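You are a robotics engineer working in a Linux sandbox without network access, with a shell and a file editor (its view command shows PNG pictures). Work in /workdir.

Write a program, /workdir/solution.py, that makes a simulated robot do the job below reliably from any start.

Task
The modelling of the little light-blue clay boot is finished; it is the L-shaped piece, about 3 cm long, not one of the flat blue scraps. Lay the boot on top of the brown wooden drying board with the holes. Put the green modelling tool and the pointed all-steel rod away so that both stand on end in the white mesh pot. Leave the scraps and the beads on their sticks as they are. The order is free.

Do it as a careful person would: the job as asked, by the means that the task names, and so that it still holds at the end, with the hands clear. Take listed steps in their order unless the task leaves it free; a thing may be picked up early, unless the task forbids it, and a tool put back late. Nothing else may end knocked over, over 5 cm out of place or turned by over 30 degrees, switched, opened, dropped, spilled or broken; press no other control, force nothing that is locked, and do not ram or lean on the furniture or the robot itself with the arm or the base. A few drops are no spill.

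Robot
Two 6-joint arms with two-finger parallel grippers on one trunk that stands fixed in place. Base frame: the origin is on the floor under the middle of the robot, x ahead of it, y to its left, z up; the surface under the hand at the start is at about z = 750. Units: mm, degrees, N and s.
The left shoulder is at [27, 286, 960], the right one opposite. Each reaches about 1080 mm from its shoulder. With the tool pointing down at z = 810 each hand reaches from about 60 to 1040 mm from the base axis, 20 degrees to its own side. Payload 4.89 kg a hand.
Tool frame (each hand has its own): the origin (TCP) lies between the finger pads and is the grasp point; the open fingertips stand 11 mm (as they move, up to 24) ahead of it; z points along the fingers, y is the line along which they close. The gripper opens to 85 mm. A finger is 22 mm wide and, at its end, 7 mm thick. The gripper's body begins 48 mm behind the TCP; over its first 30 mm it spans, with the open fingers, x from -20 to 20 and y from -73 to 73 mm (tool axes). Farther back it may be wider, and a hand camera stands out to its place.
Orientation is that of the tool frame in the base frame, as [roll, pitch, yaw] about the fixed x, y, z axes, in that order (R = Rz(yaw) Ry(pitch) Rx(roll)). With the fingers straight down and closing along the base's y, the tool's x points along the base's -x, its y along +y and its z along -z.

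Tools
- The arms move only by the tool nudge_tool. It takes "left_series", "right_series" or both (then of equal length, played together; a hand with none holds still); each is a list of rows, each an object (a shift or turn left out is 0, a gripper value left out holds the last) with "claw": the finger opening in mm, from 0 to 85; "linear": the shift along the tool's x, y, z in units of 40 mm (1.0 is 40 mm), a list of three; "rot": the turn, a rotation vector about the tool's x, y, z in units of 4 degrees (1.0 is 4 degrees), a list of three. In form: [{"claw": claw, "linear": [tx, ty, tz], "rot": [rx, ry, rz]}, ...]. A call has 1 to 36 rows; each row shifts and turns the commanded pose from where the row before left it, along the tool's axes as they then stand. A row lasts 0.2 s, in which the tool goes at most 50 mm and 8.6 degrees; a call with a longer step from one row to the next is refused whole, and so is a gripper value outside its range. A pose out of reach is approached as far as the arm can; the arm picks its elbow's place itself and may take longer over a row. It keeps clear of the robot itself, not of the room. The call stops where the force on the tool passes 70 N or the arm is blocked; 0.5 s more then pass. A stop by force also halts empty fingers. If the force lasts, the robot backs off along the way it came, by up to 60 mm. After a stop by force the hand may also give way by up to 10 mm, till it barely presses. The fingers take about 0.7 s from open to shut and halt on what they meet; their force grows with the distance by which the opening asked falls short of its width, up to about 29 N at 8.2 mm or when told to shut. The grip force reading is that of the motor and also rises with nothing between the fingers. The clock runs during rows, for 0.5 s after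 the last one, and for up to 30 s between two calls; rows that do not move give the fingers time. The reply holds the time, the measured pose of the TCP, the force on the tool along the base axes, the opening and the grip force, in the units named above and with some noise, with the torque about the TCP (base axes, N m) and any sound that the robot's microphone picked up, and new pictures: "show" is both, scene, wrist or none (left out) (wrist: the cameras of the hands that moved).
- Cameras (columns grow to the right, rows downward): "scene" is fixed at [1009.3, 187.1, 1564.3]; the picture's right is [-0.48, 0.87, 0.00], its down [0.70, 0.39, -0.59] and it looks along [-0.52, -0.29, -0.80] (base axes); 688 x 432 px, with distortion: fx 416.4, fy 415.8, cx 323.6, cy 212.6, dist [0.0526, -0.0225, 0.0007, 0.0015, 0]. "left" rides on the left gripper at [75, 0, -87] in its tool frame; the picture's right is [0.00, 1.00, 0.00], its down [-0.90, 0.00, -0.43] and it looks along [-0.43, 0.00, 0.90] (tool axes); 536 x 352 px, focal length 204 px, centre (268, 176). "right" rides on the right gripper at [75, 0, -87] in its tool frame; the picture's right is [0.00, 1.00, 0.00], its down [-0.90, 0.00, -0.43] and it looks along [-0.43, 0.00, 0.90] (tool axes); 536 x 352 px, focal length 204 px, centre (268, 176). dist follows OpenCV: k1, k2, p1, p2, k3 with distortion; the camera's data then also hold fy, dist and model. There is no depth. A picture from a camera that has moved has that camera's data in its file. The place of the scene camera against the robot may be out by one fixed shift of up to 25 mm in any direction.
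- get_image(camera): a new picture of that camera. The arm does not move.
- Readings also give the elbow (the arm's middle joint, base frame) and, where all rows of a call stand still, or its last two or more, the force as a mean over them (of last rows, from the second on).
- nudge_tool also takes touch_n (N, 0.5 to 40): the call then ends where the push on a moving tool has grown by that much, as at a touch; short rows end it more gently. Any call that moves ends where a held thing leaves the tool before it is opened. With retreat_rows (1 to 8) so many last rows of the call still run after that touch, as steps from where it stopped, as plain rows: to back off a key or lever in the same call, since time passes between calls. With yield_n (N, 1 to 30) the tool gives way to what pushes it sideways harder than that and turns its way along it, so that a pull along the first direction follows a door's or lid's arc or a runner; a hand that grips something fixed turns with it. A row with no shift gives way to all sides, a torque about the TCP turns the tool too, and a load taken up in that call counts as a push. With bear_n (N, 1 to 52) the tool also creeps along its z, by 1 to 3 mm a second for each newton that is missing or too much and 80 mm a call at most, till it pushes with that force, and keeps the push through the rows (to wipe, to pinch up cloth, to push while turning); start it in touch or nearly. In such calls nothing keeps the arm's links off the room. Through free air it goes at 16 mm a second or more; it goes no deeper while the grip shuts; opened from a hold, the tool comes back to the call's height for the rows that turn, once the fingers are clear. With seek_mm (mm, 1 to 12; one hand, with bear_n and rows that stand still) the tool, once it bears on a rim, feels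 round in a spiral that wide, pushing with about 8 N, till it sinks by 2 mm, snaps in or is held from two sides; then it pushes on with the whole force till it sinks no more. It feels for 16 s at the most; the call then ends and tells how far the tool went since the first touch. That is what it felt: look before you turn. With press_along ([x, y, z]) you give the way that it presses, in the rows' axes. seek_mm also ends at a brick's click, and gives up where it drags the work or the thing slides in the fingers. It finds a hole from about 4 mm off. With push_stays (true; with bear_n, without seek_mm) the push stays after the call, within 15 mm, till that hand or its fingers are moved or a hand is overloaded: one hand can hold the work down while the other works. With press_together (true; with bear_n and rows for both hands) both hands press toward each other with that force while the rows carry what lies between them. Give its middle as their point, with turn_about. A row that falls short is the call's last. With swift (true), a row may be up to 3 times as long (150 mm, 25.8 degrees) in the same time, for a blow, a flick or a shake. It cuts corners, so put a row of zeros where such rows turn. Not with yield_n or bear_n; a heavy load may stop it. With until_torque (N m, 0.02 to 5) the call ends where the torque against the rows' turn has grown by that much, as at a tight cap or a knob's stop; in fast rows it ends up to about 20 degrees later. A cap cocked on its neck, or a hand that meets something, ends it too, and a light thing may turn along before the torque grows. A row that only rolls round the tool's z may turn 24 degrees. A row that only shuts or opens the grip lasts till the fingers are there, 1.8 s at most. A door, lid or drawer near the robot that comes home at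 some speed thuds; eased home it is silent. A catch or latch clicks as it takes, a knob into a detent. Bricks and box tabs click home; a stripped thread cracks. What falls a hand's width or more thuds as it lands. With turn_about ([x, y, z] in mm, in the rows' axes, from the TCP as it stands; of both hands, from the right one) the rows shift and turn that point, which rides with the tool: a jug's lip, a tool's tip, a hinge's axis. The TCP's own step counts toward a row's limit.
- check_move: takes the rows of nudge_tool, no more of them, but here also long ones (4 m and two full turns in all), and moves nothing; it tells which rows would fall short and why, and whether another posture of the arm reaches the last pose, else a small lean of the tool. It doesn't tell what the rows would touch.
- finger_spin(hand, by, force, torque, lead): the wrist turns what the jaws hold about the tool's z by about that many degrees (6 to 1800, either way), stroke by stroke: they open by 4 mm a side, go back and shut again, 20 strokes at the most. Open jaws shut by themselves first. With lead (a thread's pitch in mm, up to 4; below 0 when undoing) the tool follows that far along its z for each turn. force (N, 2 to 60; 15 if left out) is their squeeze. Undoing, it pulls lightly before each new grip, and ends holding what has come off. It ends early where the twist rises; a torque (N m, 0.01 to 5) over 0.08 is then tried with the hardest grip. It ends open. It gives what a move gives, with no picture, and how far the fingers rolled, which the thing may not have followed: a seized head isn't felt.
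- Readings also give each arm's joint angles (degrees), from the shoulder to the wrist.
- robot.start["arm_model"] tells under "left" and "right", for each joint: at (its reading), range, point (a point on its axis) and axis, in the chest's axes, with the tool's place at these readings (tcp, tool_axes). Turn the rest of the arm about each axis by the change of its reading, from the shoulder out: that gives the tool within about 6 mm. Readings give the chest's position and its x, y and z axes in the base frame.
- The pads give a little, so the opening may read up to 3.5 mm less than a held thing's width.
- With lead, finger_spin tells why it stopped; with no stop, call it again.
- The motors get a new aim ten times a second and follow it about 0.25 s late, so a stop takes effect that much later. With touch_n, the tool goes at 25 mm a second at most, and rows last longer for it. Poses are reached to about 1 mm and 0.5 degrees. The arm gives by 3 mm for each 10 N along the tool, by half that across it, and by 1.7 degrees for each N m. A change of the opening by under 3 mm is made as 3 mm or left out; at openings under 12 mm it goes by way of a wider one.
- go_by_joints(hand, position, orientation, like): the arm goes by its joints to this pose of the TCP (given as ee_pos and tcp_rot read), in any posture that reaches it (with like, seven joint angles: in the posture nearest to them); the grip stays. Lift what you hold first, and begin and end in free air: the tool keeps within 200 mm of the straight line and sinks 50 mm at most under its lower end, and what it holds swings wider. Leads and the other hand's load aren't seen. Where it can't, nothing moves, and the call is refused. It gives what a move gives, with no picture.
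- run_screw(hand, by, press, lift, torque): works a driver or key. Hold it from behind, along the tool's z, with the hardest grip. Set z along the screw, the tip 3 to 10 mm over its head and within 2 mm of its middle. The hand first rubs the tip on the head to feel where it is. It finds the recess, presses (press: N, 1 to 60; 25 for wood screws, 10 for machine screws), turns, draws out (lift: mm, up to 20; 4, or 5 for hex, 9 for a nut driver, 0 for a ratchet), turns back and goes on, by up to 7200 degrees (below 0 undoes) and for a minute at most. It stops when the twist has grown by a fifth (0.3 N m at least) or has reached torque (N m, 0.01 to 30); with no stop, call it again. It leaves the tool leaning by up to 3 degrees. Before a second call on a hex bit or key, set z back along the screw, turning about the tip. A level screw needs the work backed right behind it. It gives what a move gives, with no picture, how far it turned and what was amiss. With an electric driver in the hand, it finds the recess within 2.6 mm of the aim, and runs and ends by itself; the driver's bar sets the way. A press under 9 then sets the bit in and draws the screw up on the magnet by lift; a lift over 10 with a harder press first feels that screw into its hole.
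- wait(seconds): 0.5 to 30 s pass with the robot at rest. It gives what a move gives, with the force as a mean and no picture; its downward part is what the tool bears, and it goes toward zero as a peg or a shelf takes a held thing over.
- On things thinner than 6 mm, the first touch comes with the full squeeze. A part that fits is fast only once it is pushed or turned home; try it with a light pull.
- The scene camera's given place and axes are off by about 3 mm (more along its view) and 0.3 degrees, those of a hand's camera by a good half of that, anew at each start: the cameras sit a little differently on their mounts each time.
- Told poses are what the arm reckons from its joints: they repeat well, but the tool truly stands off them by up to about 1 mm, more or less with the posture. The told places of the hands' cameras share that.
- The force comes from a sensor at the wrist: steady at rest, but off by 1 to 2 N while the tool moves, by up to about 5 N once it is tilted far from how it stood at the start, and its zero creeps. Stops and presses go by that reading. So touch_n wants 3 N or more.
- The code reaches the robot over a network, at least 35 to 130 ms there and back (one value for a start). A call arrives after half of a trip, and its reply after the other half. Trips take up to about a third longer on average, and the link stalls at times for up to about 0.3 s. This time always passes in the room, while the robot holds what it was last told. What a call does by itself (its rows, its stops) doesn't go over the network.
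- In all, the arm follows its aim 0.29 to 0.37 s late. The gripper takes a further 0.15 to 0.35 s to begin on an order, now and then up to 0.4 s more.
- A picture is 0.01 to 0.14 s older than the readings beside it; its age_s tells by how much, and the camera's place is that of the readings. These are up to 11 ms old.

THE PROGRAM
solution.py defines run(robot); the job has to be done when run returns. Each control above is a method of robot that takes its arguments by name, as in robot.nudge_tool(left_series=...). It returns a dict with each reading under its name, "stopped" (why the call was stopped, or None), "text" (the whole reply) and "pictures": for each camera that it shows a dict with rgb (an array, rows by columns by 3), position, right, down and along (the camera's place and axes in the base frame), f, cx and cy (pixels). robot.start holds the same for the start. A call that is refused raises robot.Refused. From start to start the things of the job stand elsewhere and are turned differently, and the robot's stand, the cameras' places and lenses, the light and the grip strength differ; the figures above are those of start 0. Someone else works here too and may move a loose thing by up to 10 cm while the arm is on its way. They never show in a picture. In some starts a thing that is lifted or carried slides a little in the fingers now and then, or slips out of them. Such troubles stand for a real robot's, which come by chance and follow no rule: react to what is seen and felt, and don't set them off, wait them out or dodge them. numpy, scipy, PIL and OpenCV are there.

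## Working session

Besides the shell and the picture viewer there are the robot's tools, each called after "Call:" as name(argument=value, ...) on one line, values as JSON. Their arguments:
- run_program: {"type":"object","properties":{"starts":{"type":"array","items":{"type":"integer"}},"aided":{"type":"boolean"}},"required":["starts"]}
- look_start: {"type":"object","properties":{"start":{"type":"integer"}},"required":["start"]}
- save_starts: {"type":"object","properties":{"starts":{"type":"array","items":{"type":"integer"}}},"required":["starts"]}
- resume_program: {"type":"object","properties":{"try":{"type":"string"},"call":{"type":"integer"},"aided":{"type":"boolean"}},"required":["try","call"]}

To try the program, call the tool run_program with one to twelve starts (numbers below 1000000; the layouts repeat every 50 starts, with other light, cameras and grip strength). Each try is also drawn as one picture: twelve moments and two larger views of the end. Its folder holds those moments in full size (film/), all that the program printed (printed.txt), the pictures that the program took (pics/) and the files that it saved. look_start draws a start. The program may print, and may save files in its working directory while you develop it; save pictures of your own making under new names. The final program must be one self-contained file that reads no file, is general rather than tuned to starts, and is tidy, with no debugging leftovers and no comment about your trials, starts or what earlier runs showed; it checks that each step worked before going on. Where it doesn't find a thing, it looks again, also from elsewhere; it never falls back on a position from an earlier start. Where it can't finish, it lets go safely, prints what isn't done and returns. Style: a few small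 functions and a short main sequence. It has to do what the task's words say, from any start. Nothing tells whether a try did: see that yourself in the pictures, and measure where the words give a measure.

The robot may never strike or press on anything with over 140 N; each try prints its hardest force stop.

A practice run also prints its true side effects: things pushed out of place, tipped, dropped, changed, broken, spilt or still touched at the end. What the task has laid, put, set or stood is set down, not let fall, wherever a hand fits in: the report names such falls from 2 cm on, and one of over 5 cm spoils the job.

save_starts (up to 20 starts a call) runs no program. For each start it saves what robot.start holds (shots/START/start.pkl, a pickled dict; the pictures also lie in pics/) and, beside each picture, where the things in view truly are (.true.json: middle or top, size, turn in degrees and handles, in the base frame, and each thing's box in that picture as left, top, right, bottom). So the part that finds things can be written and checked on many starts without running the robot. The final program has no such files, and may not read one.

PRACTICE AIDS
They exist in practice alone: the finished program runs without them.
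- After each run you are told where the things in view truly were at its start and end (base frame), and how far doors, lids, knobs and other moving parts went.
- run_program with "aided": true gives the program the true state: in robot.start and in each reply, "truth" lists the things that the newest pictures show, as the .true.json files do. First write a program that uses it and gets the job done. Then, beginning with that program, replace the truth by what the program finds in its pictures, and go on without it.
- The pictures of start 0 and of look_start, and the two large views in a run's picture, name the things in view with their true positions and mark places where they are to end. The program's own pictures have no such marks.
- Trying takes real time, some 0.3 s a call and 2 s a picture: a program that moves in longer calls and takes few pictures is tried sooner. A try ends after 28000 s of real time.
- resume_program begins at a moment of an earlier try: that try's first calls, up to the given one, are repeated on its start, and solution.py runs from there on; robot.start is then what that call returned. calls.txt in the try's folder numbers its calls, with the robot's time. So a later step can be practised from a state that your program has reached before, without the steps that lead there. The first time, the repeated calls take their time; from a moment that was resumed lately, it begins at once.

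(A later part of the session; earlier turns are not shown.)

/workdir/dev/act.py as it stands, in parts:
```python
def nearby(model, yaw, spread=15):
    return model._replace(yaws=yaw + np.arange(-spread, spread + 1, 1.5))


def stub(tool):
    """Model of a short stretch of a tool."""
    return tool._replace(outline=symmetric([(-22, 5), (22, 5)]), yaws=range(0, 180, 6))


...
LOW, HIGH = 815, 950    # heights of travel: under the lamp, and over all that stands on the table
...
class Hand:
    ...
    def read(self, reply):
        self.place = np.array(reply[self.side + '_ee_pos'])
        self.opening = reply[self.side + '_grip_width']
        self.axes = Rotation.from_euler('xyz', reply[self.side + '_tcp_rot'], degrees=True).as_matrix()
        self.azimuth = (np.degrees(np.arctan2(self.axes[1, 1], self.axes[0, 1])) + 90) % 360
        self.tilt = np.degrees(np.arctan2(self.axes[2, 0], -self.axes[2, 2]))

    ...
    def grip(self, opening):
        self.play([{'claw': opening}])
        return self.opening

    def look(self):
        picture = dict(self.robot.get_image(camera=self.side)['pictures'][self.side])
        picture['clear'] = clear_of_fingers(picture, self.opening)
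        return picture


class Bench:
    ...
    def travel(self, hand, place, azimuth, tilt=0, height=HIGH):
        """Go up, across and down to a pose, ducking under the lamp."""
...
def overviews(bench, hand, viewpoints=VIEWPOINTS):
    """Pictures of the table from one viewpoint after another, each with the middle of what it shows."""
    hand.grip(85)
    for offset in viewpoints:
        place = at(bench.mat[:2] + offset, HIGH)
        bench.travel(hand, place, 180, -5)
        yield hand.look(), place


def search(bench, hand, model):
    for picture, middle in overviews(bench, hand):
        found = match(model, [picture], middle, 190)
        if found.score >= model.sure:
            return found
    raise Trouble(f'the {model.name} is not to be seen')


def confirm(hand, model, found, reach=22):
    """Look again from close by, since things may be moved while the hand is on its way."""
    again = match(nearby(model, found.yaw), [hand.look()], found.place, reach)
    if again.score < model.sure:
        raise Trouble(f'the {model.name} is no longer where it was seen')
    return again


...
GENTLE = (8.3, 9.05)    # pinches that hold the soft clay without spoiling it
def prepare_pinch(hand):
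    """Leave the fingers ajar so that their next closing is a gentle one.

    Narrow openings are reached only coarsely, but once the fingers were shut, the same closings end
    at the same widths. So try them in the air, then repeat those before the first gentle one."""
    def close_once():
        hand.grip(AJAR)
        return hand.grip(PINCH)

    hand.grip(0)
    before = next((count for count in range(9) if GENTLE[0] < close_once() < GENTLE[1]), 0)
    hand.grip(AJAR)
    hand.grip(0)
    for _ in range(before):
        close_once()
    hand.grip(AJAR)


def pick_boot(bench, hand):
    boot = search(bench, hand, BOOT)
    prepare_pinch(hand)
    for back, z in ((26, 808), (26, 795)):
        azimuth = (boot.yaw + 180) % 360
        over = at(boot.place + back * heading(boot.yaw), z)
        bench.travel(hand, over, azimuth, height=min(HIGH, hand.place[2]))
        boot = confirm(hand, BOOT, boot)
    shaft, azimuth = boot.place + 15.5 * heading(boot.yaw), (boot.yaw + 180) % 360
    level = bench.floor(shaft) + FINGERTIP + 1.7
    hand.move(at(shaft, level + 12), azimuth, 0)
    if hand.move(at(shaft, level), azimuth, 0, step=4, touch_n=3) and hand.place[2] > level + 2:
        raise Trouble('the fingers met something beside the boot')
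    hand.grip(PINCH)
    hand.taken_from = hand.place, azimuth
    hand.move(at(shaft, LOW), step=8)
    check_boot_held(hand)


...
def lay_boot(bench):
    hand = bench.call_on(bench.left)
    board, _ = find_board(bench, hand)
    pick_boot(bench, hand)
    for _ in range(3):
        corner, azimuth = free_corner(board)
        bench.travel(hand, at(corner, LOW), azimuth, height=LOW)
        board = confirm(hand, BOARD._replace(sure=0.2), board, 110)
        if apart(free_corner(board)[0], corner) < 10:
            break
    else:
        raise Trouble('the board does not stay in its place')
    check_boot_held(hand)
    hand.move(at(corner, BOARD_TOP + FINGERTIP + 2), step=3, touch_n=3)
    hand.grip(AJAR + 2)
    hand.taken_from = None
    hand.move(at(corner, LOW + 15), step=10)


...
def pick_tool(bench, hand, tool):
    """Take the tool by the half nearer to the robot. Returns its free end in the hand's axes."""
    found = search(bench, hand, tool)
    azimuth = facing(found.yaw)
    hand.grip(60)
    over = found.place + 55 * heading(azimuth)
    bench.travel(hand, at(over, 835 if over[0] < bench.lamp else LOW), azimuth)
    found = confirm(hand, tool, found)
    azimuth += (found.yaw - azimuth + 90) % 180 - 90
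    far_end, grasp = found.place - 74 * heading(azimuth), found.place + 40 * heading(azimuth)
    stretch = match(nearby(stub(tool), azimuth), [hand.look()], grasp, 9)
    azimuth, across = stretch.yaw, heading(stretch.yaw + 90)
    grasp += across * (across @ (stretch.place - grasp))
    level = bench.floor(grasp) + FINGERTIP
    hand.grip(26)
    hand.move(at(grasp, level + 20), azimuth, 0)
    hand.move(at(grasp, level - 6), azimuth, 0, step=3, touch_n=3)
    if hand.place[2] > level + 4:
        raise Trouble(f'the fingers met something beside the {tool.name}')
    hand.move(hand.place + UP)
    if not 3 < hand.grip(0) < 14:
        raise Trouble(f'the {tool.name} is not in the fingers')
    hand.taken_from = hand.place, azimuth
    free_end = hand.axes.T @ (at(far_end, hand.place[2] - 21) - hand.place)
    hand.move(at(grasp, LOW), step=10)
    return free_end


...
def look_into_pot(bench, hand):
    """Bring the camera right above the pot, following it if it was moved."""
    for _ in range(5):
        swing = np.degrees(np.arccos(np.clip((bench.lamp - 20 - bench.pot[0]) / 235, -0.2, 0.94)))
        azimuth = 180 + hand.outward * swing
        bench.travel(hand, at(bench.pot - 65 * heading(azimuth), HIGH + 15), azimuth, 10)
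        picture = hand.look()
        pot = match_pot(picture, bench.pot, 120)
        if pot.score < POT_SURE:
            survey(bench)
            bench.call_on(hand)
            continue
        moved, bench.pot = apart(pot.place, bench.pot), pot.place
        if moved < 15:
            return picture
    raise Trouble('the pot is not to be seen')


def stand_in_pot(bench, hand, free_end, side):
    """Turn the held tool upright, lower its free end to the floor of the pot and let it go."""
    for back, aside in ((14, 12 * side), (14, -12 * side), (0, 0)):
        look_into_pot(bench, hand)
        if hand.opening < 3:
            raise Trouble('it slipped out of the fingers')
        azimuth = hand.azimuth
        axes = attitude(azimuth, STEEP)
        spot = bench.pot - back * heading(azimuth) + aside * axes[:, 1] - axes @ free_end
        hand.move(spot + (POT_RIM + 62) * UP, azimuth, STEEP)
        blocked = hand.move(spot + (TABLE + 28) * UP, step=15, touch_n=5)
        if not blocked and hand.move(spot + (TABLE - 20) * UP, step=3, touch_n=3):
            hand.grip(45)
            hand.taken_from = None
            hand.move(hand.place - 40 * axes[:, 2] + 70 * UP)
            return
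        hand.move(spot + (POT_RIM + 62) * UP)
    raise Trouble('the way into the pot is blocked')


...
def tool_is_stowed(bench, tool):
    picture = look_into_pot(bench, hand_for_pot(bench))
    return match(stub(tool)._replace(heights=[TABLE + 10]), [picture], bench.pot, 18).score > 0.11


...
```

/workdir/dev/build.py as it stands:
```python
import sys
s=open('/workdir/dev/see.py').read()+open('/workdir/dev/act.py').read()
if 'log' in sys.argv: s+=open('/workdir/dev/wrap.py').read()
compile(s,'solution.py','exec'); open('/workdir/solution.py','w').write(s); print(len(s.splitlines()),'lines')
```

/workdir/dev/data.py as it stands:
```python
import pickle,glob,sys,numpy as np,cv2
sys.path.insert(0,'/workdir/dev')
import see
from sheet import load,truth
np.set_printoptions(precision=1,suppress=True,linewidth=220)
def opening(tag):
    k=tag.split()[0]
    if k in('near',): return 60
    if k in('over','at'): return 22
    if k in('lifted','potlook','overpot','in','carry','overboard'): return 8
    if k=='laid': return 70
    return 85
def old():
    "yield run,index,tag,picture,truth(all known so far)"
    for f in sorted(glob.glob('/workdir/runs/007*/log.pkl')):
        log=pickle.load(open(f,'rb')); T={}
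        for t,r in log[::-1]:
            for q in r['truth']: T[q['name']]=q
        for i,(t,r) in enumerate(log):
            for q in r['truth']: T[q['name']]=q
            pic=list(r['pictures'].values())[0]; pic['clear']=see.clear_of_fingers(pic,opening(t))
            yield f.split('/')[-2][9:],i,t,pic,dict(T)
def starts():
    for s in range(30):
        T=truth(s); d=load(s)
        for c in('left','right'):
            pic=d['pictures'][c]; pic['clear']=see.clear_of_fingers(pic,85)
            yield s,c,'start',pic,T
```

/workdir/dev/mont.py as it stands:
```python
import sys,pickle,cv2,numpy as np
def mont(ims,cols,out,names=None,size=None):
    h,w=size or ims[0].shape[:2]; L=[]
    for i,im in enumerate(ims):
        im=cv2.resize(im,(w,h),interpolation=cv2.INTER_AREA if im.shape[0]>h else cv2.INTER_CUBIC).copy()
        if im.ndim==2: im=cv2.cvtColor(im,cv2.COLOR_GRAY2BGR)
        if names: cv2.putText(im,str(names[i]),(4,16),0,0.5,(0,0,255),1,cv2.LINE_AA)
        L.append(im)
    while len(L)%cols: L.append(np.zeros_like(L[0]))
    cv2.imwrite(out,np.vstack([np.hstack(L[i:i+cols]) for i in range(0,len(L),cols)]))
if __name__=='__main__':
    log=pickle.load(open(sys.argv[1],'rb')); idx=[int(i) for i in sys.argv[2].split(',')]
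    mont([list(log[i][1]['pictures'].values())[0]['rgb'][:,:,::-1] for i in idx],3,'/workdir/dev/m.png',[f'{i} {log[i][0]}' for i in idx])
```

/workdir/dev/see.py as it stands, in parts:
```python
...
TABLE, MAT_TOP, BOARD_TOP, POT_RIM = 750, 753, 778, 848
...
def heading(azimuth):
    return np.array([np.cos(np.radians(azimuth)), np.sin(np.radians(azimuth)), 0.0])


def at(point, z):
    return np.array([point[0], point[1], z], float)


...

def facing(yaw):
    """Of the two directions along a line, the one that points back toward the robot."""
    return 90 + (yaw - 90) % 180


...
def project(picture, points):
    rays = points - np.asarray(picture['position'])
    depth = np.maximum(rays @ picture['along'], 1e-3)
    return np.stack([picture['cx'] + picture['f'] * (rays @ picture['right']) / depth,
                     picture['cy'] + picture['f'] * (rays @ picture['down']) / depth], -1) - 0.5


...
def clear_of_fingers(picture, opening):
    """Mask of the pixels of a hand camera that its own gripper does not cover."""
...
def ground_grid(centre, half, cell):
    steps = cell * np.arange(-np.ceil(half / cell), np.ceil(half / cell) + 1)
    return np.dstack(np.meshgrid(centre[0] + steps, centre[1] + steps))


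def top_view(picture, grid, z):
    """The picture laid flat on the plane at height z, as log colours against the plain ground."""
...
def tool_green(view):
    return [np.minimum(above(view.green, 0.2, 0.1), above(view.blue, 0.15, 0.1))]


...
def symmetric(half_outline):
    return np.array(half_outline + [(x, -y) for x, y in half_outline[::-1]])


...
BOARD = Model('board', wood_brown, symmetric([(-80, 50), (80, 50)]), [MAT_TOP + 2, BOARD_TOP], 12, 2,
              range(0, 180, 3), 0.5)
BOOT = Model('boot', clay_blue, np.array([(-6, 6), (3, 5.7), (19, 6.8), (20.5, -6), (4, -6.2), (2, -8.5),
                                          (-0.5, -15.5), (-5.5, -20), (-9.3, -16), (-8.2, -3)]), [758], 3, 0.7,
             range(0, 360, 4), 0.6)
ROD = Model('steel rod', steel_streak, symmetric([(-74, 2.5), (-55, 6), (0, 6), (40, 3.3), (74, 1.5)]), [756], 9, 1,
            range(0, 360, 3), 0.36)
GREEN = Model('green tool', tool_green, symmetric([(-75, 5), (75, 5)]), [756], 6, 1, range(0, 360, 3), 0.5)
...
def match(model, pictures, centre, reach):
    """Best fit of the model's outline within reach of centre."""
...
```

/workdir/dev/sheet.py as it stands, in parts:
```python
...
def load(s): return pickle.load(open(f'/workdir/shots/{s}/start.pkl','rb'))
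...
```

View /workdir/runs/014_start0/film.png

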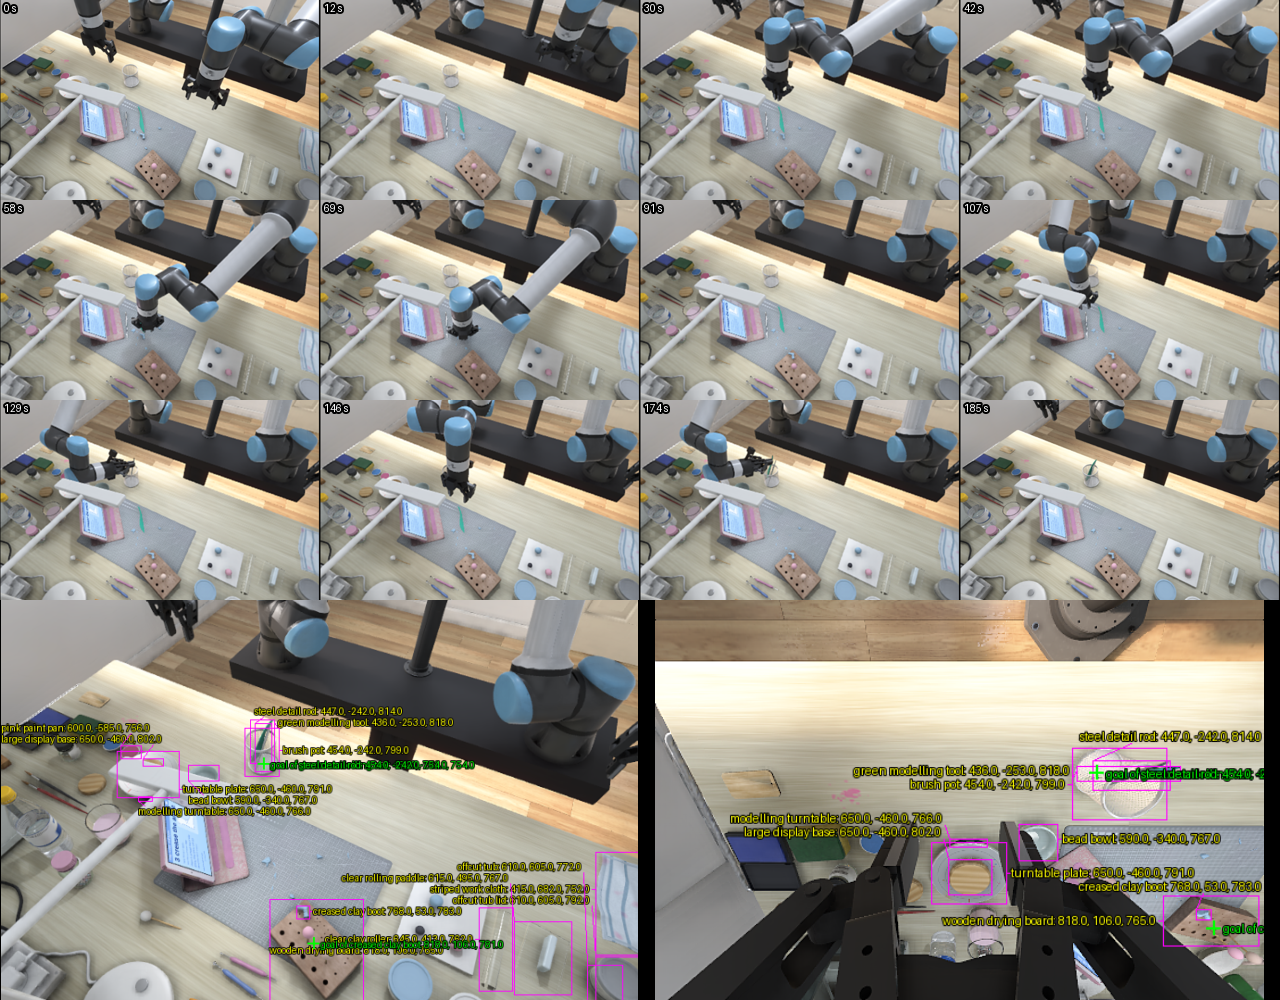

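```bash
cd /workdir && cat >> dev/data.py <<'E'
def new(pat):
    for f in sorted(glob.glob(f'/workdir/runs/{pat}/log.pkl')):
        for i,(t,r) in enumerate(pickle.load(open(f,'rb'))):
            pic=dict(list(r['pictures'].values())[0]); pic['clear']=see.clear_of_fingers(pic,r['opening'])
            yield f.split('/')[-2].replace('_start','/'),i,t,pic,{q['name']:q for q in r['truth']}
E
cat > dev/ev8.py <<'E'
import sys,time,itertools; sys.path.insert(0,'/workdir/dev')
from data import *
from see import *
from mont import mont
ims=[];names=[]
seen=set()
for run,i,t,pic,T in itertools.chain(old(),new('014*')):
    if not(t.startswith(('near steel','near green')) or t.endswith('pick_tool/confirm')): continue
    if t.endswith('confirm'): m=ROD if T['steel detail rod']['centre'][2]<770 else GREEN
    else: m=ROD if 'steel' in t else GREEN
    q=T['steel detail rod' if m is ROD else 'green modelling tool']; c=np.array(q['centre'])
    f=match(m._replace(yaws=np.arange(20,56,1.5)),[pic],c,22); az=facing(f.yaw); out=[]
    for off,r in((40,13),(40,17),(34,15)):
        p=f.place+off*heading(az); g=ground_grid(p,60,1); ev=m.evidence(top_view(pic,g,756))
        e=np.tensordot([1,*heading(2*az)[:2]][:len(ev)],ev,1); d=g-p[:2]
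        s=(e>0.5*e.max())&(np.abs(d@heading(az)[:2])<r)&(np.abs(d@heading(az+90)[:2])<10)
        dx,dy,x,y=cv2.fitLine(np.float32(g[s]),cv2.DIST_L2,0,.01,.01)[:,0]
        out.append(f'{facing(np.degrees(np.arctan2(dy,dx))):.1f} lat {(np.array([x,y])-c[:2])@heading(q["yaw"]+90)[:2]:.1f}')
    print(run,m.name,f'{f.score:.2f}',az,out)
    if m is GREEN and len(ims)<3:
        g=ground_grid(c,80,0.4); px=project(pic,np.dstack([g,np.full(g.shape[:2],756)])).astype(np.float32)
        im=cv2.remap(pic['rgb'],px,None,cv2.INTER_LINEAR)[...,::-1].copy(); cv2.line(im,*[tuple(np.int32(200+k*heading(37)[:2]/0.4).tolist()) for k in(-75,75)],(0,0,255)); ims.append(im)
mont(ims,3,'dev/m.png')
E
python dev/ev8.py
```

```text
1 steel rod 0.48 215.0 ['221.3 lat 4.5', '220.6 lat 4.6', '222.1 lat 4.6']
1 green tool 0.58 219.5 ['225.3 lat 3.7', '225.5 lat 3.6', '222.6 lat 4.4']
12 steel rod 0.50 216.5 ['221.0 lat -0.9', '218.5 lat -0.8', '222.4 lat -0.7']
15 steel rod 0.49 215.0 ['222.9 lat 1.1', '221.3 lat 1.2', '220.5 lat 1.4']
15 steel rod 0.47 216.5 ['227.8 lat 0.5', '222.6 lat 0.4', '223.3 lat 0.4']
2 steel rod 0.49 216.5 ['214.1 lat 3.3', '215.0 lat 3.3', '219.7 lat 3.5']
2 green tool 0.59 219.5 ['224.2 lat 2.3', '224.6 lat 2.4', '222.4 lat 3.0']
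24 steel rod 0.47 216.5 ['229.0 lat 0.9', '222.3 lat 1.1', '228.2 lat 1.4']
24 green tool 0.59 219.5 ['223.8 lat -0.5', '223.9 lat -0.5', '221.0 lat 0.1']
8 steel rod 0.45 216.5 ['220.3 lat 2.8', '219.7 lat 2.8', '220.5 lat 2.8']
8 green tool 0.58 219.5 ['225.7 lat 0.3', '226.1 lat 0.2', '223.5 lat 1.1']
014/0 steel rod 0.48 216.5 ['229.6 lat 1.4', '223.6 lat 1.5', '228.7 lat 1.8']
014/0 green tool 0.60 219.5 ['225.2 lat 1.2', '225.3 lat 1.1', '221.6 lat 1.7']
014/5 steel rod 0.52 216.5 ['229.8 lat 0.9', '224.9 lat 0.9', '227.0 lat 1.6']
014/5 green tool 0.57 218.0 ['226.6 lat -0.8', '226.6 lat -0.8', '224.0 lat 0.0']
```

View /workdir/dev/m.png

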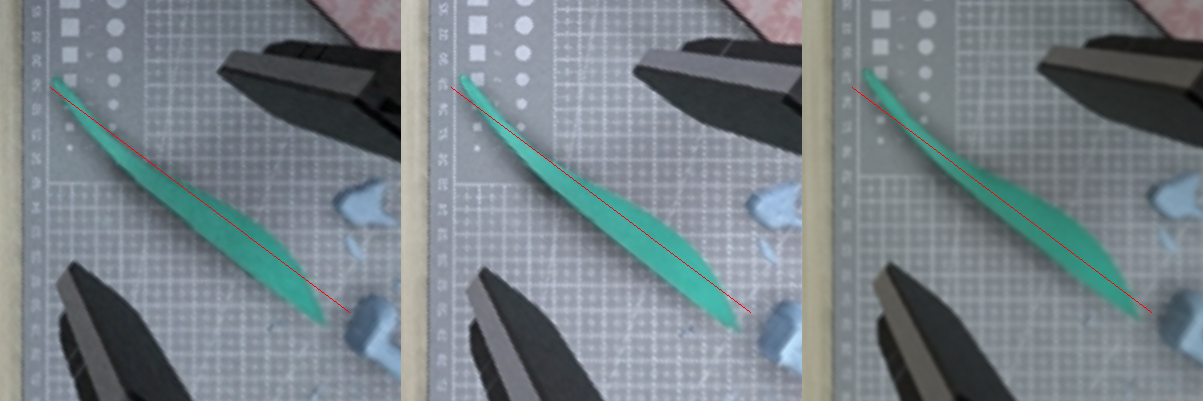

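```bash
cd /workdir && python - <<'E'
s=open('dev/act.py').read()
def rep(a,b):
    global s
    assert s.count(a)==1,(a,s.count(a)); s=s.replace(a,b)
rep('''def stub(tool):
    """Model of a short stretch of a tool."""
    return tool._replace(outline=symmetric([(-22, 5), (22, 5)]), yaws=range(0, 180, 6))
''','''def curved_handle(picture, point, azimuth):
    """Middle and direction of the stretch of the green tool that the finger pads will touch."""
    grid = ground_grid(point, 15, 0.5)
    green = (tool_green(top_view(picture, grid, 756))[0] > 0.5) & (np.hypot(*(grid - point[:2]).T).T < 15)
    if green.sum() < 100:
        return point, azimuth
    dx, dy, x, y = cv2.fitLine(np.float32(grid[green]), cv2.DIST_L2, 0, 0.01, 0.01).ravel()
    return at((x, y), 0), aligned(np.degrees(np.arctan2(dy, dx)), azimuth)
''')
rep('''    hand.grip(85)
    for offset in viewpoints:
        place = at(bench.mat[:2] + offset, HIGH)
        bench.travel(hand, place, 180, -5)
''','''    for offset in viewpoints:
        place = at(bench.mat[:2] + offset, HIGH)
        bench.travel(hand, place, 180, -5)
        hand.grip(85)
''')
rep('''def confirm(hand, model, found, reach=22):''','''def confirm(picture, model, found, reach=22):''')
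rep("[hand.look()], found.place, reach)","[picture], found.place, reach)")
rep('''    for back, z in ((26, 808), (26, 795)):
        azimuth = (boot.yaw + 180) % 360
        over = at(boot.place + back * heading(boot.yaw), z)
        bench.travel(hand, over, azimuth, height=min(HIGH, hand.place[2]))
        boot = confirm(hand, BOOT, boot)
''','''    bench.travel(hand, at(boot.place + 26 * heading(boot.yaw), 800), (boot.yaw + 180) % 360)
    boot = confirm(hand.look(), BOOT, boot)
''')
rep("confirm(hand, BOARD._replace","confirm(hand.look(), BOARD._replace")
rep('''    azimuth = facing(found.yaw)
    hand.grip(60)''','''    azimuth = aligned(found.yaw, 180)
    hand.grip(60)''')
rep('''    found = confirm(hand, tool, found)
    azimuth += (found.yaw - azimuth + 90) % 180 - 90
''','''    picture = hand.look()
    found = confirm(picture, tool, found)
    azimuth = aligned(found.yaw, azimuth)
''')
rep('''    stretch = match(nearby(stub(tool), azimuth), [hand.look()], grasp, 9)
    azimuth, across = stretch.yaw, heading(stretch.yaw + 90)
    grasp += across * (across @ (stretch.place - grasp))
''','''    if tool is GREEN:
        grasp, azimuth = curved_handle(picture, grasp, azimuth)
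''')
rep("((14, 12 * side), (14, -12 * side), (0, 0))","((4, 12 * side), (4, -12 * side), (16, 0))")
rep("hand.grip(45)","hand.grip(22)")
rep('''    return match(stub(tool)._replace(heights=[TABLE + 10]), [picture], bench.pot, 18).score > 0.11
''','''    lower_end = tool._replace(outline=symmetric([(-22, 5), (22, 5)]), heights=[TABLE + 10], yaws=range(0, 180, 6))
    return match(lower_end, [picture], bench.pot, 18).score > 0.11
''')
rep("range(9) if GENTLE","range(14) if GENTLE")
open('dev/act.py','w').write(s)
s=open('dev/see.py').read()
rep('''def facing(yaw):
    """Of the two directions along a line, the one that points back toward the robot."""
    return 90 + (yaw - 90) % 180
''','''def aligned(yaw, azimuth):
    """Of the two directions along a line at yaw, the one nearer to azimuth."""
    return azimuth + (yaw - azimuth + 90) % 180 - 90
''')
open('dev/see.py','w').write(s)
E
cat > dev/summ.py <<'E'
import sys,glob,re
for d in sorted(glob.glob(f'/workdir/runs/{sys.argv[1]}*')):
    L=open(d+'/trace.txt').read().split('\n'); print('==',d.split('/')[-1])
    pin=[re.search(r' w (\S+)',l).group(1) if 'claw 8.5' in l else '|' for l in L if ('claw 8.5' in l or 'claw 0 ' in l) and 'boot' in l]
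    print('  pinch',' '.join(pin))
    m=[]
    for l in L:
        if 'MATCH' in l:
            w=l.split(); sc=re.search(r' (-?\d\.\d\d) ',l).group(1); name=l[l.index(w[2],l.index(w[1])+len(w[1])):l.index(sc)].split()[-1]
            short={'survey':'sv','find_board':'fb','search':'s','confirm':'c','check_boot_held':'held','boot_is_laid':'laid','look_into_pot':'lp','tool_is_stowed':'in'}.get(w[1],w[1])
            e=re.search(r'err \[\s*(\S+)\s+(\S+?)\s*\]',l); far=e and abs(float(e.group(1)))+abs(float(e.group(2)))>16 and short not in('in','held')
            m.append(f'{short}:{name[:5]} {sc[1:] if sc[0]=="0" else sc}'+('!' if far else ''))
        if 'TROUBLE' in l: m.append('\n   **'+l.strip()[8:]+'\n  ')
        if 'EXTRA' in l: m.append(l[l.index('EXTRA'):][:100])
    print('  ',', '.join(m))
    last={}
    for l in L:
        if l.startswith('     truth'): last[l.split('[')[0].split()[-1]]=' '.join(l[l.index('['):].replace('None','').split())
    if last: print('   end',last)
E
python dev/build.py log
```

```text
617 lines
```

Call:
run_program(starts=[8,12,15,17,26,29], aided=true)

```text
start 8: the program ran to its end; ended at 1267 s after 844 calls; force stops 0; side effects: none; picture: runs/015_start8/film.png
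truly, at the start (base frame, mm): creased clay boot middle [653.0, -78.0, 758.0]; wooden drying board middle [768.0, 56.0, 765.0], turned -108.0 degrees; green modelling tool middle [583.0, -128.0, 756.0], turned 37.0 degrees; pot top [473.0, -247.0, 754.0], turned -90.0 degrees; steel detail rod middle [644.0, -170.0, 756.0], turned 36.0 degrees; tablet next key middle [657.0, -368.0, 852.0], slid to -0.0 (shut 0.0, open 1.0); lamp head middle [752.0, -190.0, 1115.0], turned to 15.0 degrees (shut 0.0, open 30.0); tablet back key middle [645.0, -356.0, 827.0], slid to -0.0 (shut 0.0, open 1.0); white tablet middle [708.0, -294.0, 818.0], turned -136.0 degrees; tablet holder middle [711.0, -297.0, 817.0], turned to 0.1 degrees (shut 0.0, open -45.0); lid middle [850.0, -570.0, 960.0], turned -90.0 degrees; tablet case stand middle [724.0, -311.0, 794.0], turned to 0.0 degrees (shut 0.0, open -40.0); tablet power key middle [627.0, -337.0, 787.0], slid to -0.0 (shut 0.0, open 1.0); large display base middle [600.0, -510.0, 802.0], turned -90.0 degrees; rinse glass middle [765.0, -475.0, 792.0], turned -90.0 degrees; bead jar lid middle [880.0, -465.0, 834.0], turned -90.0 degrees
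truly, at the end (base frame, mm): creased clay boot middle [723.0, 1.0, 783.0]; wooden drying board middle [768.0, 56.0, 765.0], turned -108.0 degrees; green modelling tool middle [618.0, -225.0, 762.0], turned -8.0 degrees; pot top [470.0, -265.0, 754.0], turned -94.0 degrees; steel detail rod middle [578.0, -210.0, 756.0], turned 61.0 degrees; offcut tub lid middle [560.0, 555.0, 792.0], turned -82.0 degrees; large display base middle [600.0, -510.0, 802.0], turned -90.0 degrees; turntable plate middle [600.0, -510.0, 791.0], turned to -0.0 degrees (shut 0.0, open 360.0); bead bowl middle [540.0, -390.0, 767.0], turned -90.0 degrees; offcut tub middle [560.0, 555.0, 772.0], turned -82.0 degrees; striped work cloth middle [365.0, 632.0, 752.0], its own corners [[250.0, 728.0, 751.0], [264.0, 525.0, 751.0], [473.0, 542.0, 751.0], [456.0, 744.0, 753.0]], 94% lying open; clear rolling paddle middle [565.0, 445.0, 767.0], turned -94.0 degrees; tablet next key middle [657.0, -368.0, 852.0], slid to -0.0 (shut 0.0, open 1.0); brush pot middle [470.0, -265.0, 799.0], turned -94.0 degrees; tablet back key middle [646.0, -356.0, 827.0], slid to -0.0 (shut 0.0, open 1.0); modelling turntable middle [600.0, -510.0, 766.0], turned -90.0 degrees
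truly, parts that move: tablet next key slides from 0 (shut) to 1 (open) mm: -0 at the start, -0 to -0 on the way, -0 at the end; lamp head turns from 0 (shut) to 30 (open) degrees: 15 at the start, 15 to 15 on the way, 15 at the end; tablet back key slides from 0 (shut) to 1 (open) mm: -0 at the start, -0 to -0 on the way, -0 at the end; tablet holder turns from 0 (shut) to -45 (open) degrees: 0.1 at the start, 0.1 to 0.1 on the way, 0.1 at the end; tablet case stand turns from 0 (shut) to -40 (open) degrees: 0 at the start, 0 to 0 on the way, 0 at the end; tablet power key slides from 0 (shut) to 1 (open) mm: -0 at the start, -0 to -0 on the way, -0 at the end; turntable plate turns from 0 (shut) to 360 (open) degrees: -0 at the start, -0 to -0 on the way, -0 at the end; kitchen scale tare button slides from 0 (shut) to 2 (open) mm: -0 at the start, -0 to -0 on the way, -0 at the end
trouble: the board is not to be seen
trouble: the board is not to be seen
trouble: the board is not to be seen
trouble: the arm does not reach
trouble: it slipped out of the fingers
trouble: the pot is not to be seen
trouble: the pot is not to be seen
trouble: the pot is not to be seen
trouble: it slipped out of the fingers
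trouble: the pot is not to be seen
trouble: the steel rod is no longer where it was seen
trouble: the pot is not to be seen
trouble: the steel rod is no longer where it was seen
trouble: the pot is not to be seen
trouble: the steel rod is no longer where it was seen
trouble: the pot is not to be seen
Not done: standing the steel rod in the pot (the pot is not to be seen).
trouble: the pot is not to be seen
trouble: the pot is not to be seen
trouble: it slipped out of the fingers
trouble: the pot is not to be seen
trouble: the fingers met something beside the green tool
trouble: the pot is not to be seen
trouble: the fingers met something beside the green tool
trouble: the pot is not to be seen
trouble: the fingers met something beside the green tool
trouble: the pot is not to be seen
trouble: the fingers met something beside the green tool
trouble: the pot is not to be seen
Not done: standing the green tool in the pot (the pot is not to be seen).

start 12: the program ran to its end; ended at 199 s after 126 calls; force stops 0; side effects: none; picture: runs/015_start12/film.png
truly, at the start (base frame, mm): creased clay boot middle [703.0, -28.0, 758.0]; wooden drying board middle [818.0, 106.0, 765.0], turned -108.0 degrees; green modelling tool middle [633.0, -78.0, 756.0], turned 37.0 degrees; pot top [495.0, 143.0, 754.0], turned -93.0 degrees; steel detail rod middle [694.0, -120.0, 756.0], turned 36.0 degrees; tablet next key middle [707.0, -318.0, 852.0], slid to -0.0 (shut 0.0, open 1.0); lamp head middle [802.0, -140.0, 1115.0], turned to 15.0 degrees (shut 0.0, open 30.0); tablet back key middle [695.0, -306.0, 827.0], slid to -0.0 (shut 0.0, open 1.0); white tablet middle [758.0, -244.0, 818.0], turned -136.0 degrees; tablet holder middle [761.0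, -247.0, 817.0], turned to 0.1 degrees (shut 0.0, open -45.0); tablet power key middle [677.0, -287.0, 787.0], slid to -0.0 (shut 0.0, open 1.0); tablet case stand middle [774.0, -261.0, 794.0], turned to 0.0 degrees (shut 0.0, open -40.0); bead bowl middle [590.0, -340.0, 767.0], turned -90.0 degrees; pink clay ball middle [680.0, 345.0, 768.0]; pink tablet case middle [728.0, -212.0, 756.0], turned -136.0 degrees; large display base middle [650.0, -460.0, 802.0], turned -90.0 degrees
truly, at the end (base frame, mm): creased clay boot middle [771.0, 53.0, 783.0]; wooden drying board middle [818.0, 106.0, 765.0], turned -108.0 degrees; green modelling tool middle [492.0, 128.0, 814.0], turned 38.0 degrees; pot top [494.0, 142.0, 754.0], turned -94.0 degrees; steel detail rod middle [486.0, 140.0, 814.0], turned 50.0 degrees; large display base middle [650.0, -460.0, 802.0], turned -90.0 degrees; striped work cloth middle [415.0, 682.0, 752.0], its own corners [[300.0, 778.0, 751.0], [314.0, 575.0, 751.0], [523.0, 592.0, 751.0], [506.0, 794.0, 753.0]], 94% lying open; turntable plate middle [650.0, -460.0, 791.0], turned to -0.0 degrees (shut 0.0, open 360.0); clear rolling paddle middle [615.0, 495.0, 767.0], turned -94.0 degrees; bead bowl middle [590.0, -340.0, 767.0], turned -90.0 degrees; pink paint pan middle [600.0, -585.0, 756.0], turned -90.0 degrees; clear clay roller middle [645.0, 413.0, 762.0], turned -89.0 degrees; modelling turntable middle [650.0, -460.0, 766.0], turned -90.0 degrees; blue paint pan middle [600.0, -650.0, 756.0], turned -90.0 degrees; tablet next key middle [707.0, -318.0, 852.0], slid to -0.0 (shut 0.0, open 1.0); blue clay ball middle [615.0, 285.0, 769.0]
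truly, parts that move: tablet next key slides from 0 (shut) to 1 (open) mm: -0 at the start, -0 to -0 on the way, -0 at the end; lamp head turns from 0 (shut) to 30 (open) degrees: 15 at the start, 15 to 15 on the way, 15 at the end; tablet back key slides from 0 (shut) to 1 (open) mm: -0 at the start, -0 to -0 on the way, -0 at the end; tablet holder turns from 0 (shut) to -45 (open) degrees: 0.1 at the start, 0.1 to 0.1 on the way, 0.1 at the end; tablet power key slides from 0 (shut) to 1 (open) mm: -0 at the start, -0 to -0 on the way, -0 at the end; tablet case stand turns from 0 (shut) to -40 (open) degrees: 0 at the start, 0 to 0 on the way, 0 at the end; turntable plate turns from 0 (shut) to 360 (open) degrees: -0 at the start, -0 to -0 on the way, -0 at the end

start 15: the program ran to its end; ended at 428 s after 299 calls; force stops 0; side effects: none; picture: runs/015_start15/film.png
truly, at the start (base frame, mm): creased clay boot middle [603.0, 122.0, 758.0]; wooden drying board middle [718.0, 256.0, 765.0], turned -108.0 degrees; green modelling tool middle [533.0, 72.0, 756.0], turned 37.0 degrees; steel detail rod middle [594.0, 30.0, 756.0], turned 36.0 degrees; tablet next key middle [607.0, -168.0, 852.0], slid to -0.0 (shut 0.0, open 1.0); tablet back key middle [595.0, -156.0, 827.0], slid to -0.0 (shut 0.0, open 1.0); white tablet middle [658.0, -94.0, 818.0], turned -136.0 degrees; tablet holder middle [661.0, -97.0, 817.0], turned to 0.1 degrees (shut 0.0, open -45.0); pink clay bead middle [720.0, 242.0, 837.0], turned -108.0 degrees; beige clay bead middle [736.0, 288.0, 837.0], turned -108.0 degrees; tablet case stand middle [674.0, -111.0, 794.0], turned to 0.0 degrees (shut 0.0, open -40.0); lamp head middle [702.0, 10.0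, 1115.0], turned to 15.0 degrees (shut 0.0, open 30.0); tablet power key middle [577.0, -137.0, 787.0], slid to -0.0 (shut 0.0, open 1.0); pink bead stick middle [721.0, 242.0, 796.0], turned -108.0 degrees; beige bead stick middle [737.0, 289.0, 796.0], turned -108.0 degrees; rinse glass middle [715.0, -275.0, 792.0], turned -90.0 degrees
truly, at the end (base frame, mm): creased clay boot middle [674.0, 209.0, 782.0]; wooden drying board middle [718.0, 256.0, 765.0], turned -108.0 degrees; green modelling tool middle [266.0, -271.0, 814.0], turned -19.0 degrees; pot top [279.0, -267.0, 754.0], turned 39.0 degrees; steel detail rod middle [272.0, -257.0, 815.0], turned -5.0 degrees; blue clay ball middle [515.0, 435.0, 769.0]; blue paint pan middle [500.0, -500.0, 756.0], turned -90.0 degrees; pink paint pan middle [500.0, -435.0, 756.0], turned -90.0 degrees; varnish jar lid middle [582.0, -574.0, 800.0], turned -90.0 degrees; sponge middle [495.0, -600.0, 766.0]; white work tile middle [545.0, 460.0, 753.0], turned -88.0 degrees; clear clay roller middle [545.0, 563.0, 762.0], turned -89.0 degrees; pink clay ball middle [580.0, 495.0, 768.0]; large display base middle [550.0, -310.0, 802.0], turned -90.0 degrees; turntable plate middle [550.0, -310.0, 791.0], turned to -0.0 degrees (shut 0.0, open 360.0); varnish jar middle [582.0, -574.0, 776.0], turned -90.0 degrees
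truly, parts that move: tablet next key slides from 0 (shut) to 1 (open) mm: -0 at the start, -0 to -0 on the way, -0 at the end; tablet back key slides from 0 (shut) to 1 (open) mm: -0 at the start, -0 to -0 on the way, -0 at the end; tablet holder turns from 0 (shut) to -45 (open) degrees: 0.1 at the start, 0.1 to 0.1 on the way, 0.1 at the end; tablet case stand turns from 0 (shut) to -40 (open) degrees: 0 at the start, 0 to 0 on the way, 0 at the end; lamp head turns from 0 (shut) to 30 (open) degrees: 15 at the start, 15 to 15 on the way, 15 at the end; tablet power key slides from 0 (shut) to 1 (open) mm: -0 at the start, -0 to -0 on the way, -0 at the end; turntable plate turns from 0 (shut) to 360 (open) degrees: -0 at the start, -0 to -0 on the way, -0 at the end
trouble: the boot is not in the fingers
trouble: the boot is not in the fingers
trouble: the boot is not in the fingers
trouble: the boot is not in the fingers
trouble: it slipped out of the fingers

start 17: the program ran to its end; ended at 179 s after 107 calls; force stops 0; side effects: none; picture: runs/015_start17/film.png
truly, at the start (base frame, mm): creased clay boot middle [653.0, -78.0, 758.0]; wooden drying board middle [768.0, 56.0, 765.0], turned -108.0 degrees; green modelling tool middle [583.0, -128.0, 756.0], turned 37.0 degrees; pot top [410.0, -213.0, 754.0], turned -112.0 degrees; steel detail rod middle [644.0, -170.0, 756.0], turned 36.0 degrees; tablet next key middle [657.0, -368.0, 852.0], slid to -0.0 (shut 0.0, open 1.0); tablet back key middle [645.0, -356.0, 827.0], slid to -0.0 (shut 0.0, open 1.0); bead bowl middle [540.0, -390.0, 767.0], turned -90.0 degrees; tablet power key middle [627.0, -337.0, 787.0], slid to -0.0 (shut 0.0, open 1.0); large display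 base middle [600.0, -510.0, 802.0], turned -90.0 degrees; turntable plate middle [600.0, -510.0, 791.0], turned to -0.0 degrees (shut 0.0, open 360.0); brush pot middle [410.0, -213.0, 799.0], turned -112.0 degrees; white tablet middle [708.0, -294.0, 818.0], turned -136.0 degrees; tablet holder middle [711.0, -297.0, 817.0], turned to 0.1 degrees (shut 0.0, open -45.0); modelling turntable middle [600.0, -510.0, 766.0], turned -90.0 degrees; blue clay ball middle [565.0, 235.0, 769.0]
truly, at the end (base frame, mm): creased clay boot middle [718.0, 3.0, 783.0]; wooden drying board middle [768.0, 56.0, 765.0], turned -108.0 degrees; green modelling tool middle [403.0, -202.0, 817.0], turned -51.0 degrees; pot top [406.0, -209.0, 754.0], turned -111.0 degrees; steel detail rod middle [396.0, -201.0, 815.0], turned 12.0 degrees; offcut tub lid middle [560.0, 555.0, 792.0], turned -82.0 degrees; large display base middle [600.0, -510.0, 802.0], turned -90.0 degrees; turntable plate middle [600.0, -510.0, 791.0], turned to -0.0 degrees (shut 0.0, open 360.0); bead bowl middle [540.0, -390.0, 767.0], turned -90.0 degrees; offcut tub middle [560.0, 555.0, 772.0], turned -82.0 degrees; clear rolling paddle middle [565.0, 445.0, 767.0], turned -94.0 degrees; striped work cloth middle [364.0, 632.0, 752.0], its own corners [[250.0, 728.0, 751.0], [264.0, 525.0, 751.0], [473.0, 542.0, 751.0], [456.0, 744.0, 753.0]], 94% lying open; modelling turntable middle [600.0, -510.0, 766.0], turned -90.0 degrees; pink paint pan middle [550.0, -635.0, 756.0], turned -90.0 degrees; clear clay roller middle [595.0, 363.0, 762.0], turned -89.0 degrees; brush pot middle [406.0, -209.0, 799.0], turned -111.0 degrees
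truly, parts that move: tablet next key slides from 0 (shut) to 1 (open) mm: -0 at the start, -0 to -0 on the way, -0 at the end; tablet back key slides from 0 (shut) to 1 (open) mm: -0 at the start, -0 to -0 on the way, -0 at the end; tablet power key slides from 0 (shut) to 1 (open) mm: -0 at the start, -0 to -0 on the way, -0 at the end; turntable plate turns from 0 (shut) to 360 (open) degrees: -0 at the start, -0 to -0 on the way, -0 at the end; tablet holder turns from 0 (shut) to -45 (open) degrees: 0.1 at the start, 0.1 to 0.1 on the way, 0.1 at the end; lamp head turns from 0 (shut) to 30 (open) degrees: 15 at the start, 15 to 15 on the way, 15 at the end; tablet case stand turns from 0 (shut) to -40 (open) degrees: 0 at the start, 0 to 0 on the way, 0 at the end

start 26: the program ran to its end; ended at 303 s after 222 calls; force stops 0; side effects: none; picture: runs/015_start26/film.png
truly, at the start (base frame, mm): creased clay boot middle [603.0, -28.0, 758.0]; wooden drying board middle [718.0, 106.0, 765.0], turned -108.0 degrees; green modelling tool middle [533.0, -78.0, 756.0], turned 37.0 degrees; pot top [403.0, 137.0, 754.0], turned -171.0 degrees; steel detail rod middle [594.0, -120.0, 756.0], turned 36.0 degrees; tablet next key middle [607.0, -318.0, 852.0], slid to -0.0 (shut 0.0, open 1.0); tablet back key middle [595.0, -306.0, 827.0], slid to -0.0 (shut 0.0, open 1.0); lamp head middle [702.0, -140.0, 1115.0], turned to 15.0 degrees (shut 0.0, open 30.0); white tablet middle [658.0, -244.0, 818.0], turned -136.0 degrees; tablet holder middle [661.0, -247.0, 817.0], turned to 0.1 degrees (shut 0.0, open -45.0); tablet power key middle [577.0, -287.0, 787.0], slid to -0.0 (shut 0.0, open 1.0); beige clay bead middle [736.0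, 138.0, 837.0], turned -108.0 degrees; pink clay bead middle [720.0, 92.0, 837.0], turned -108.0 degrees; tablet case stand middle [674.0, -261.0, 794.0], turned to 0.0 degrees (shut 0.0, open -40.0); pink tablet case middle [628.0, -212.0, 756.0], turned -136.0 degrees; blue clay tub lid middle [695.0, 285.0, 792.0], turned -98.0 degrees
truly, at the end (base frame, mm): creased clay boot middle [672.0, 49.0, 783.0]; wooden drying board middle [718.0, 106.0, 765.0], turned -108.0 degrees; green modelling tool middle [390.0, 134.0, 817.0], turned 12.0 degrees; steel detail rod middle [387.0, 127.0, 815.0], turned 82.0 degrees; large display base middle [550.0, -460.0, 802.0], turned -90.0 degrees; turntable plate middle [550.0, -460.0, 791.0], turned to -0.0 degrees (shut 0.0, open 360.0); clear rolling paddle middle [515.0, 495.0, 767.0], turned -94.0 degrees; pink paint pan middle [500.0, -585.0, 756.0], turned -90.0 degrees; clear clay roller middle [545.0, 413.0, 762.0], turned -89.0 degrees; tablet next key middle [607.0, -318.0, 852.0], slid to -0.0 (shut 0.0, open 1.0); modelling turntable middle [550.0, -460.0, 766.0], turned -90.0 degrees; bead bowl middle [490.0, -340.0, 767.0], turned -90.0 degrees; blue paint pan middle [500.0, -650.0, 756.0], turned -90.0 degrees; kitchen scale tare button middle [622.0, 511.0, 769.0], slid to -0.0 (shut 0.0, open 2.0); blue clay ball middle [515.0, 285.0, 769.0]; pink clay ball middle [580.0, 345.0, 768.0]
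truly, parts that move: tablet next key slides from 0 (shut) to 1 (open) mm: -0 at the start, -0 to -0 on the way, -0 at the end; tablet back key slides from 0 (shut) to 1 (open) mm: -0 at the start, -0 to -0 on the way, -0 at the end; lamp head turns from 0 (shut) to 30 (open) degrees: 15 at the start, 15 to 15 on the way, 15 at the end; tablet holder turns from 0 (shut) to -45 (open) degrees: 0.1 at the start, 0.1 to 0.1 on the way, 0.1 at the end; tablet power key slides from 0 (shut) to 1 (open) mm: -0 at the start, -0 to -0 on the way, -0 at the end; tablet case stand turns from 0 (shut) to -40 (open) degrees: 0 at the start, 0 to 0 on the way, 0 at the end; turntable plate turns from 0 (shut) to 360 (open) degrees: -0 at the start, -0 to -0 on the way, -0 at the end; kitchen scale tare button slides from 0 (shut) to 2 (open) mm: -0 at the start, -0 to -0 on the way, -0 at the end
trouble: the board is not to be seen
trouble: the board is not to be seen
trouble: the board is not to be seen
trouble: the board is not to be seen
trouble: the board is not to be seen
trouble: the board is not to be seen
trouble: the board is not to be seen
trouble: the board is not to be seen
trouble: the board is not to be seen
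trouble: the board is not to be seen
trouble: the board is not to be seen
Not done: laying the boot on the board (the board is not to be seen).

start 29: the program ran to its end; ended at 483 s after 313 calls; force stops 0; side effects: boot is still touched; picture: runs/015_start29/film.png
truly, at the start (base frame, mm): creased clay boot middle [703.0, -28.0, 758.0]; wooden drying board middle [818.0, 106.0, 765.0], turned -108.0 degrees; green modelling tool middle [633.0, -78.0, 756.0], turned 37.0 degrees; pot top [469.0, -216.0, 754.0], turned -154.0 degrees; steel detail rod middle [694.0, -120.0, 756.0], turned 36.0 degrees; tablet next key middle [707.0, -318.0, 852.0], slid to -0.0 (shut 0.0, open 1.0); tablet back key middle [695.0, -306.0, 827.0], slid to -0.0 (shut 0.0, open 1.0); blue clay tub lid middle [795.0, 285.0, 792.0], turned -98.0 degrees; lamp head middle [802.0, -140.0, 1115.0], turned to 15.0 degrees (shut 0.0, open 30.0); black clay ball middle [688.0, 275.0, 765.0]; pink clay ball middle [680.0, 345.0, 768.0]; blue clay ball middle [615.0, 285.0, 769.0]; white tablet middle [758.0, -244.0, 818.0], turned -136.0 degrees; beige clay bead middle [836.0, 138.0, 837.0], turned -108.0 degrees; tablet holder middle [761.0, -247.0, 817.0], turned to 0.1 degrees (shut 0.0, open -45.0); large display base middle [650.0, -460.0, 802.0], turned -90.0 degrees
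truly, at the end (base frame, mm): creased clay boot middle [386.0, 513.0, 1045.0]; wooden drying board middle [818.0, 106.0, 765.0], turned -108.0 degrees; green modelling tool middle [455.0, -217.0, 814.0], turned -26.0 degrees; pot top [468.0, -213.0, 754.0], turned -153.0 degrees; steel detail rod middle [462.0, -202.0, 815.0], turned -12.0 degrees; offcut tub lid middle [610.0, 605.0, 792.0], turned -82.0 degrees; large display base middle [650.0, -460.0, 802.0], turned -90.0 degrees; striped work cloth middle [415.0, 682.0, 752.0], its own corners [[300.0, 778.0, 751.0], [314.0, 575.0, 751.0], [523.0, 592.0, 751.0], [506.0, 794.0, 753.0]], 94% lying open; turntable plate middle [650.0, -460.0, 791.0], turned to -0.0 degrees (shut 0.0, open 360.0); clear rolling paddle middle [615.0, 495.0, 767.0], turned -94.0 degrees; bead bowl middle [590.0, -340.0, 767.0], turned -90.0 degrees; pink paint pan middle [600.0, -585.0, 756.0], turned -90.0 degrees; offcut tub middle [610.0, 605.0, 772.0], turned -82.0 degrees; brush pot middle [468.0, -213.0, 799.0], turned -153.0 degrees; clear clay roller middle [645.0, 413.0, 762.0], turned -89.0 degrees; modelling turntable middle [650.0, -460.0, 766.0], turned -90.0 degrees
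truly, parts that move: tablet next key slides from 0 (shut) to 1 (open) mm: -0 at the start, -0 to -0 on the way, -0 at the end; tablet back key slides from 0 (shut) to 1 (open) mm: -0 at the start, -0 to -0 on the way, -0 at the end; lamp head turns from 0 (shut) to 30 (open) degrees: 15 at the start, 15 to 15 on the way, 15 at the end; tablet holder turns from 0 (shut) to -45 (open) degrees: 0.1 at the start, 0.1 to 0.1 on the way, 0.1 at the end; turntable plate turns from 0 (shut) to 360 (open) degrees: -0 at the start, -0 to -0 on the way, -0 at the end; tablet power key slides from 0 (shut) to 1 (open) mm: -0 at the start, -0 to -0 on the way, -0 at the end; tablet case stand turns from 0 (shut) to -40 (open) degrees: 0 at the start, 0 to 0 on the way, 0 at the end
trouble: the boot is not in the fingers
trouble: the boot is not in the fingers
trouble: the boot is not in the fingers
trouble: the arm does not reach
trouble: the arm does not reach
trouble: the arm does not reach
Not done: laying the boot on the board (the arm does not reach).
```

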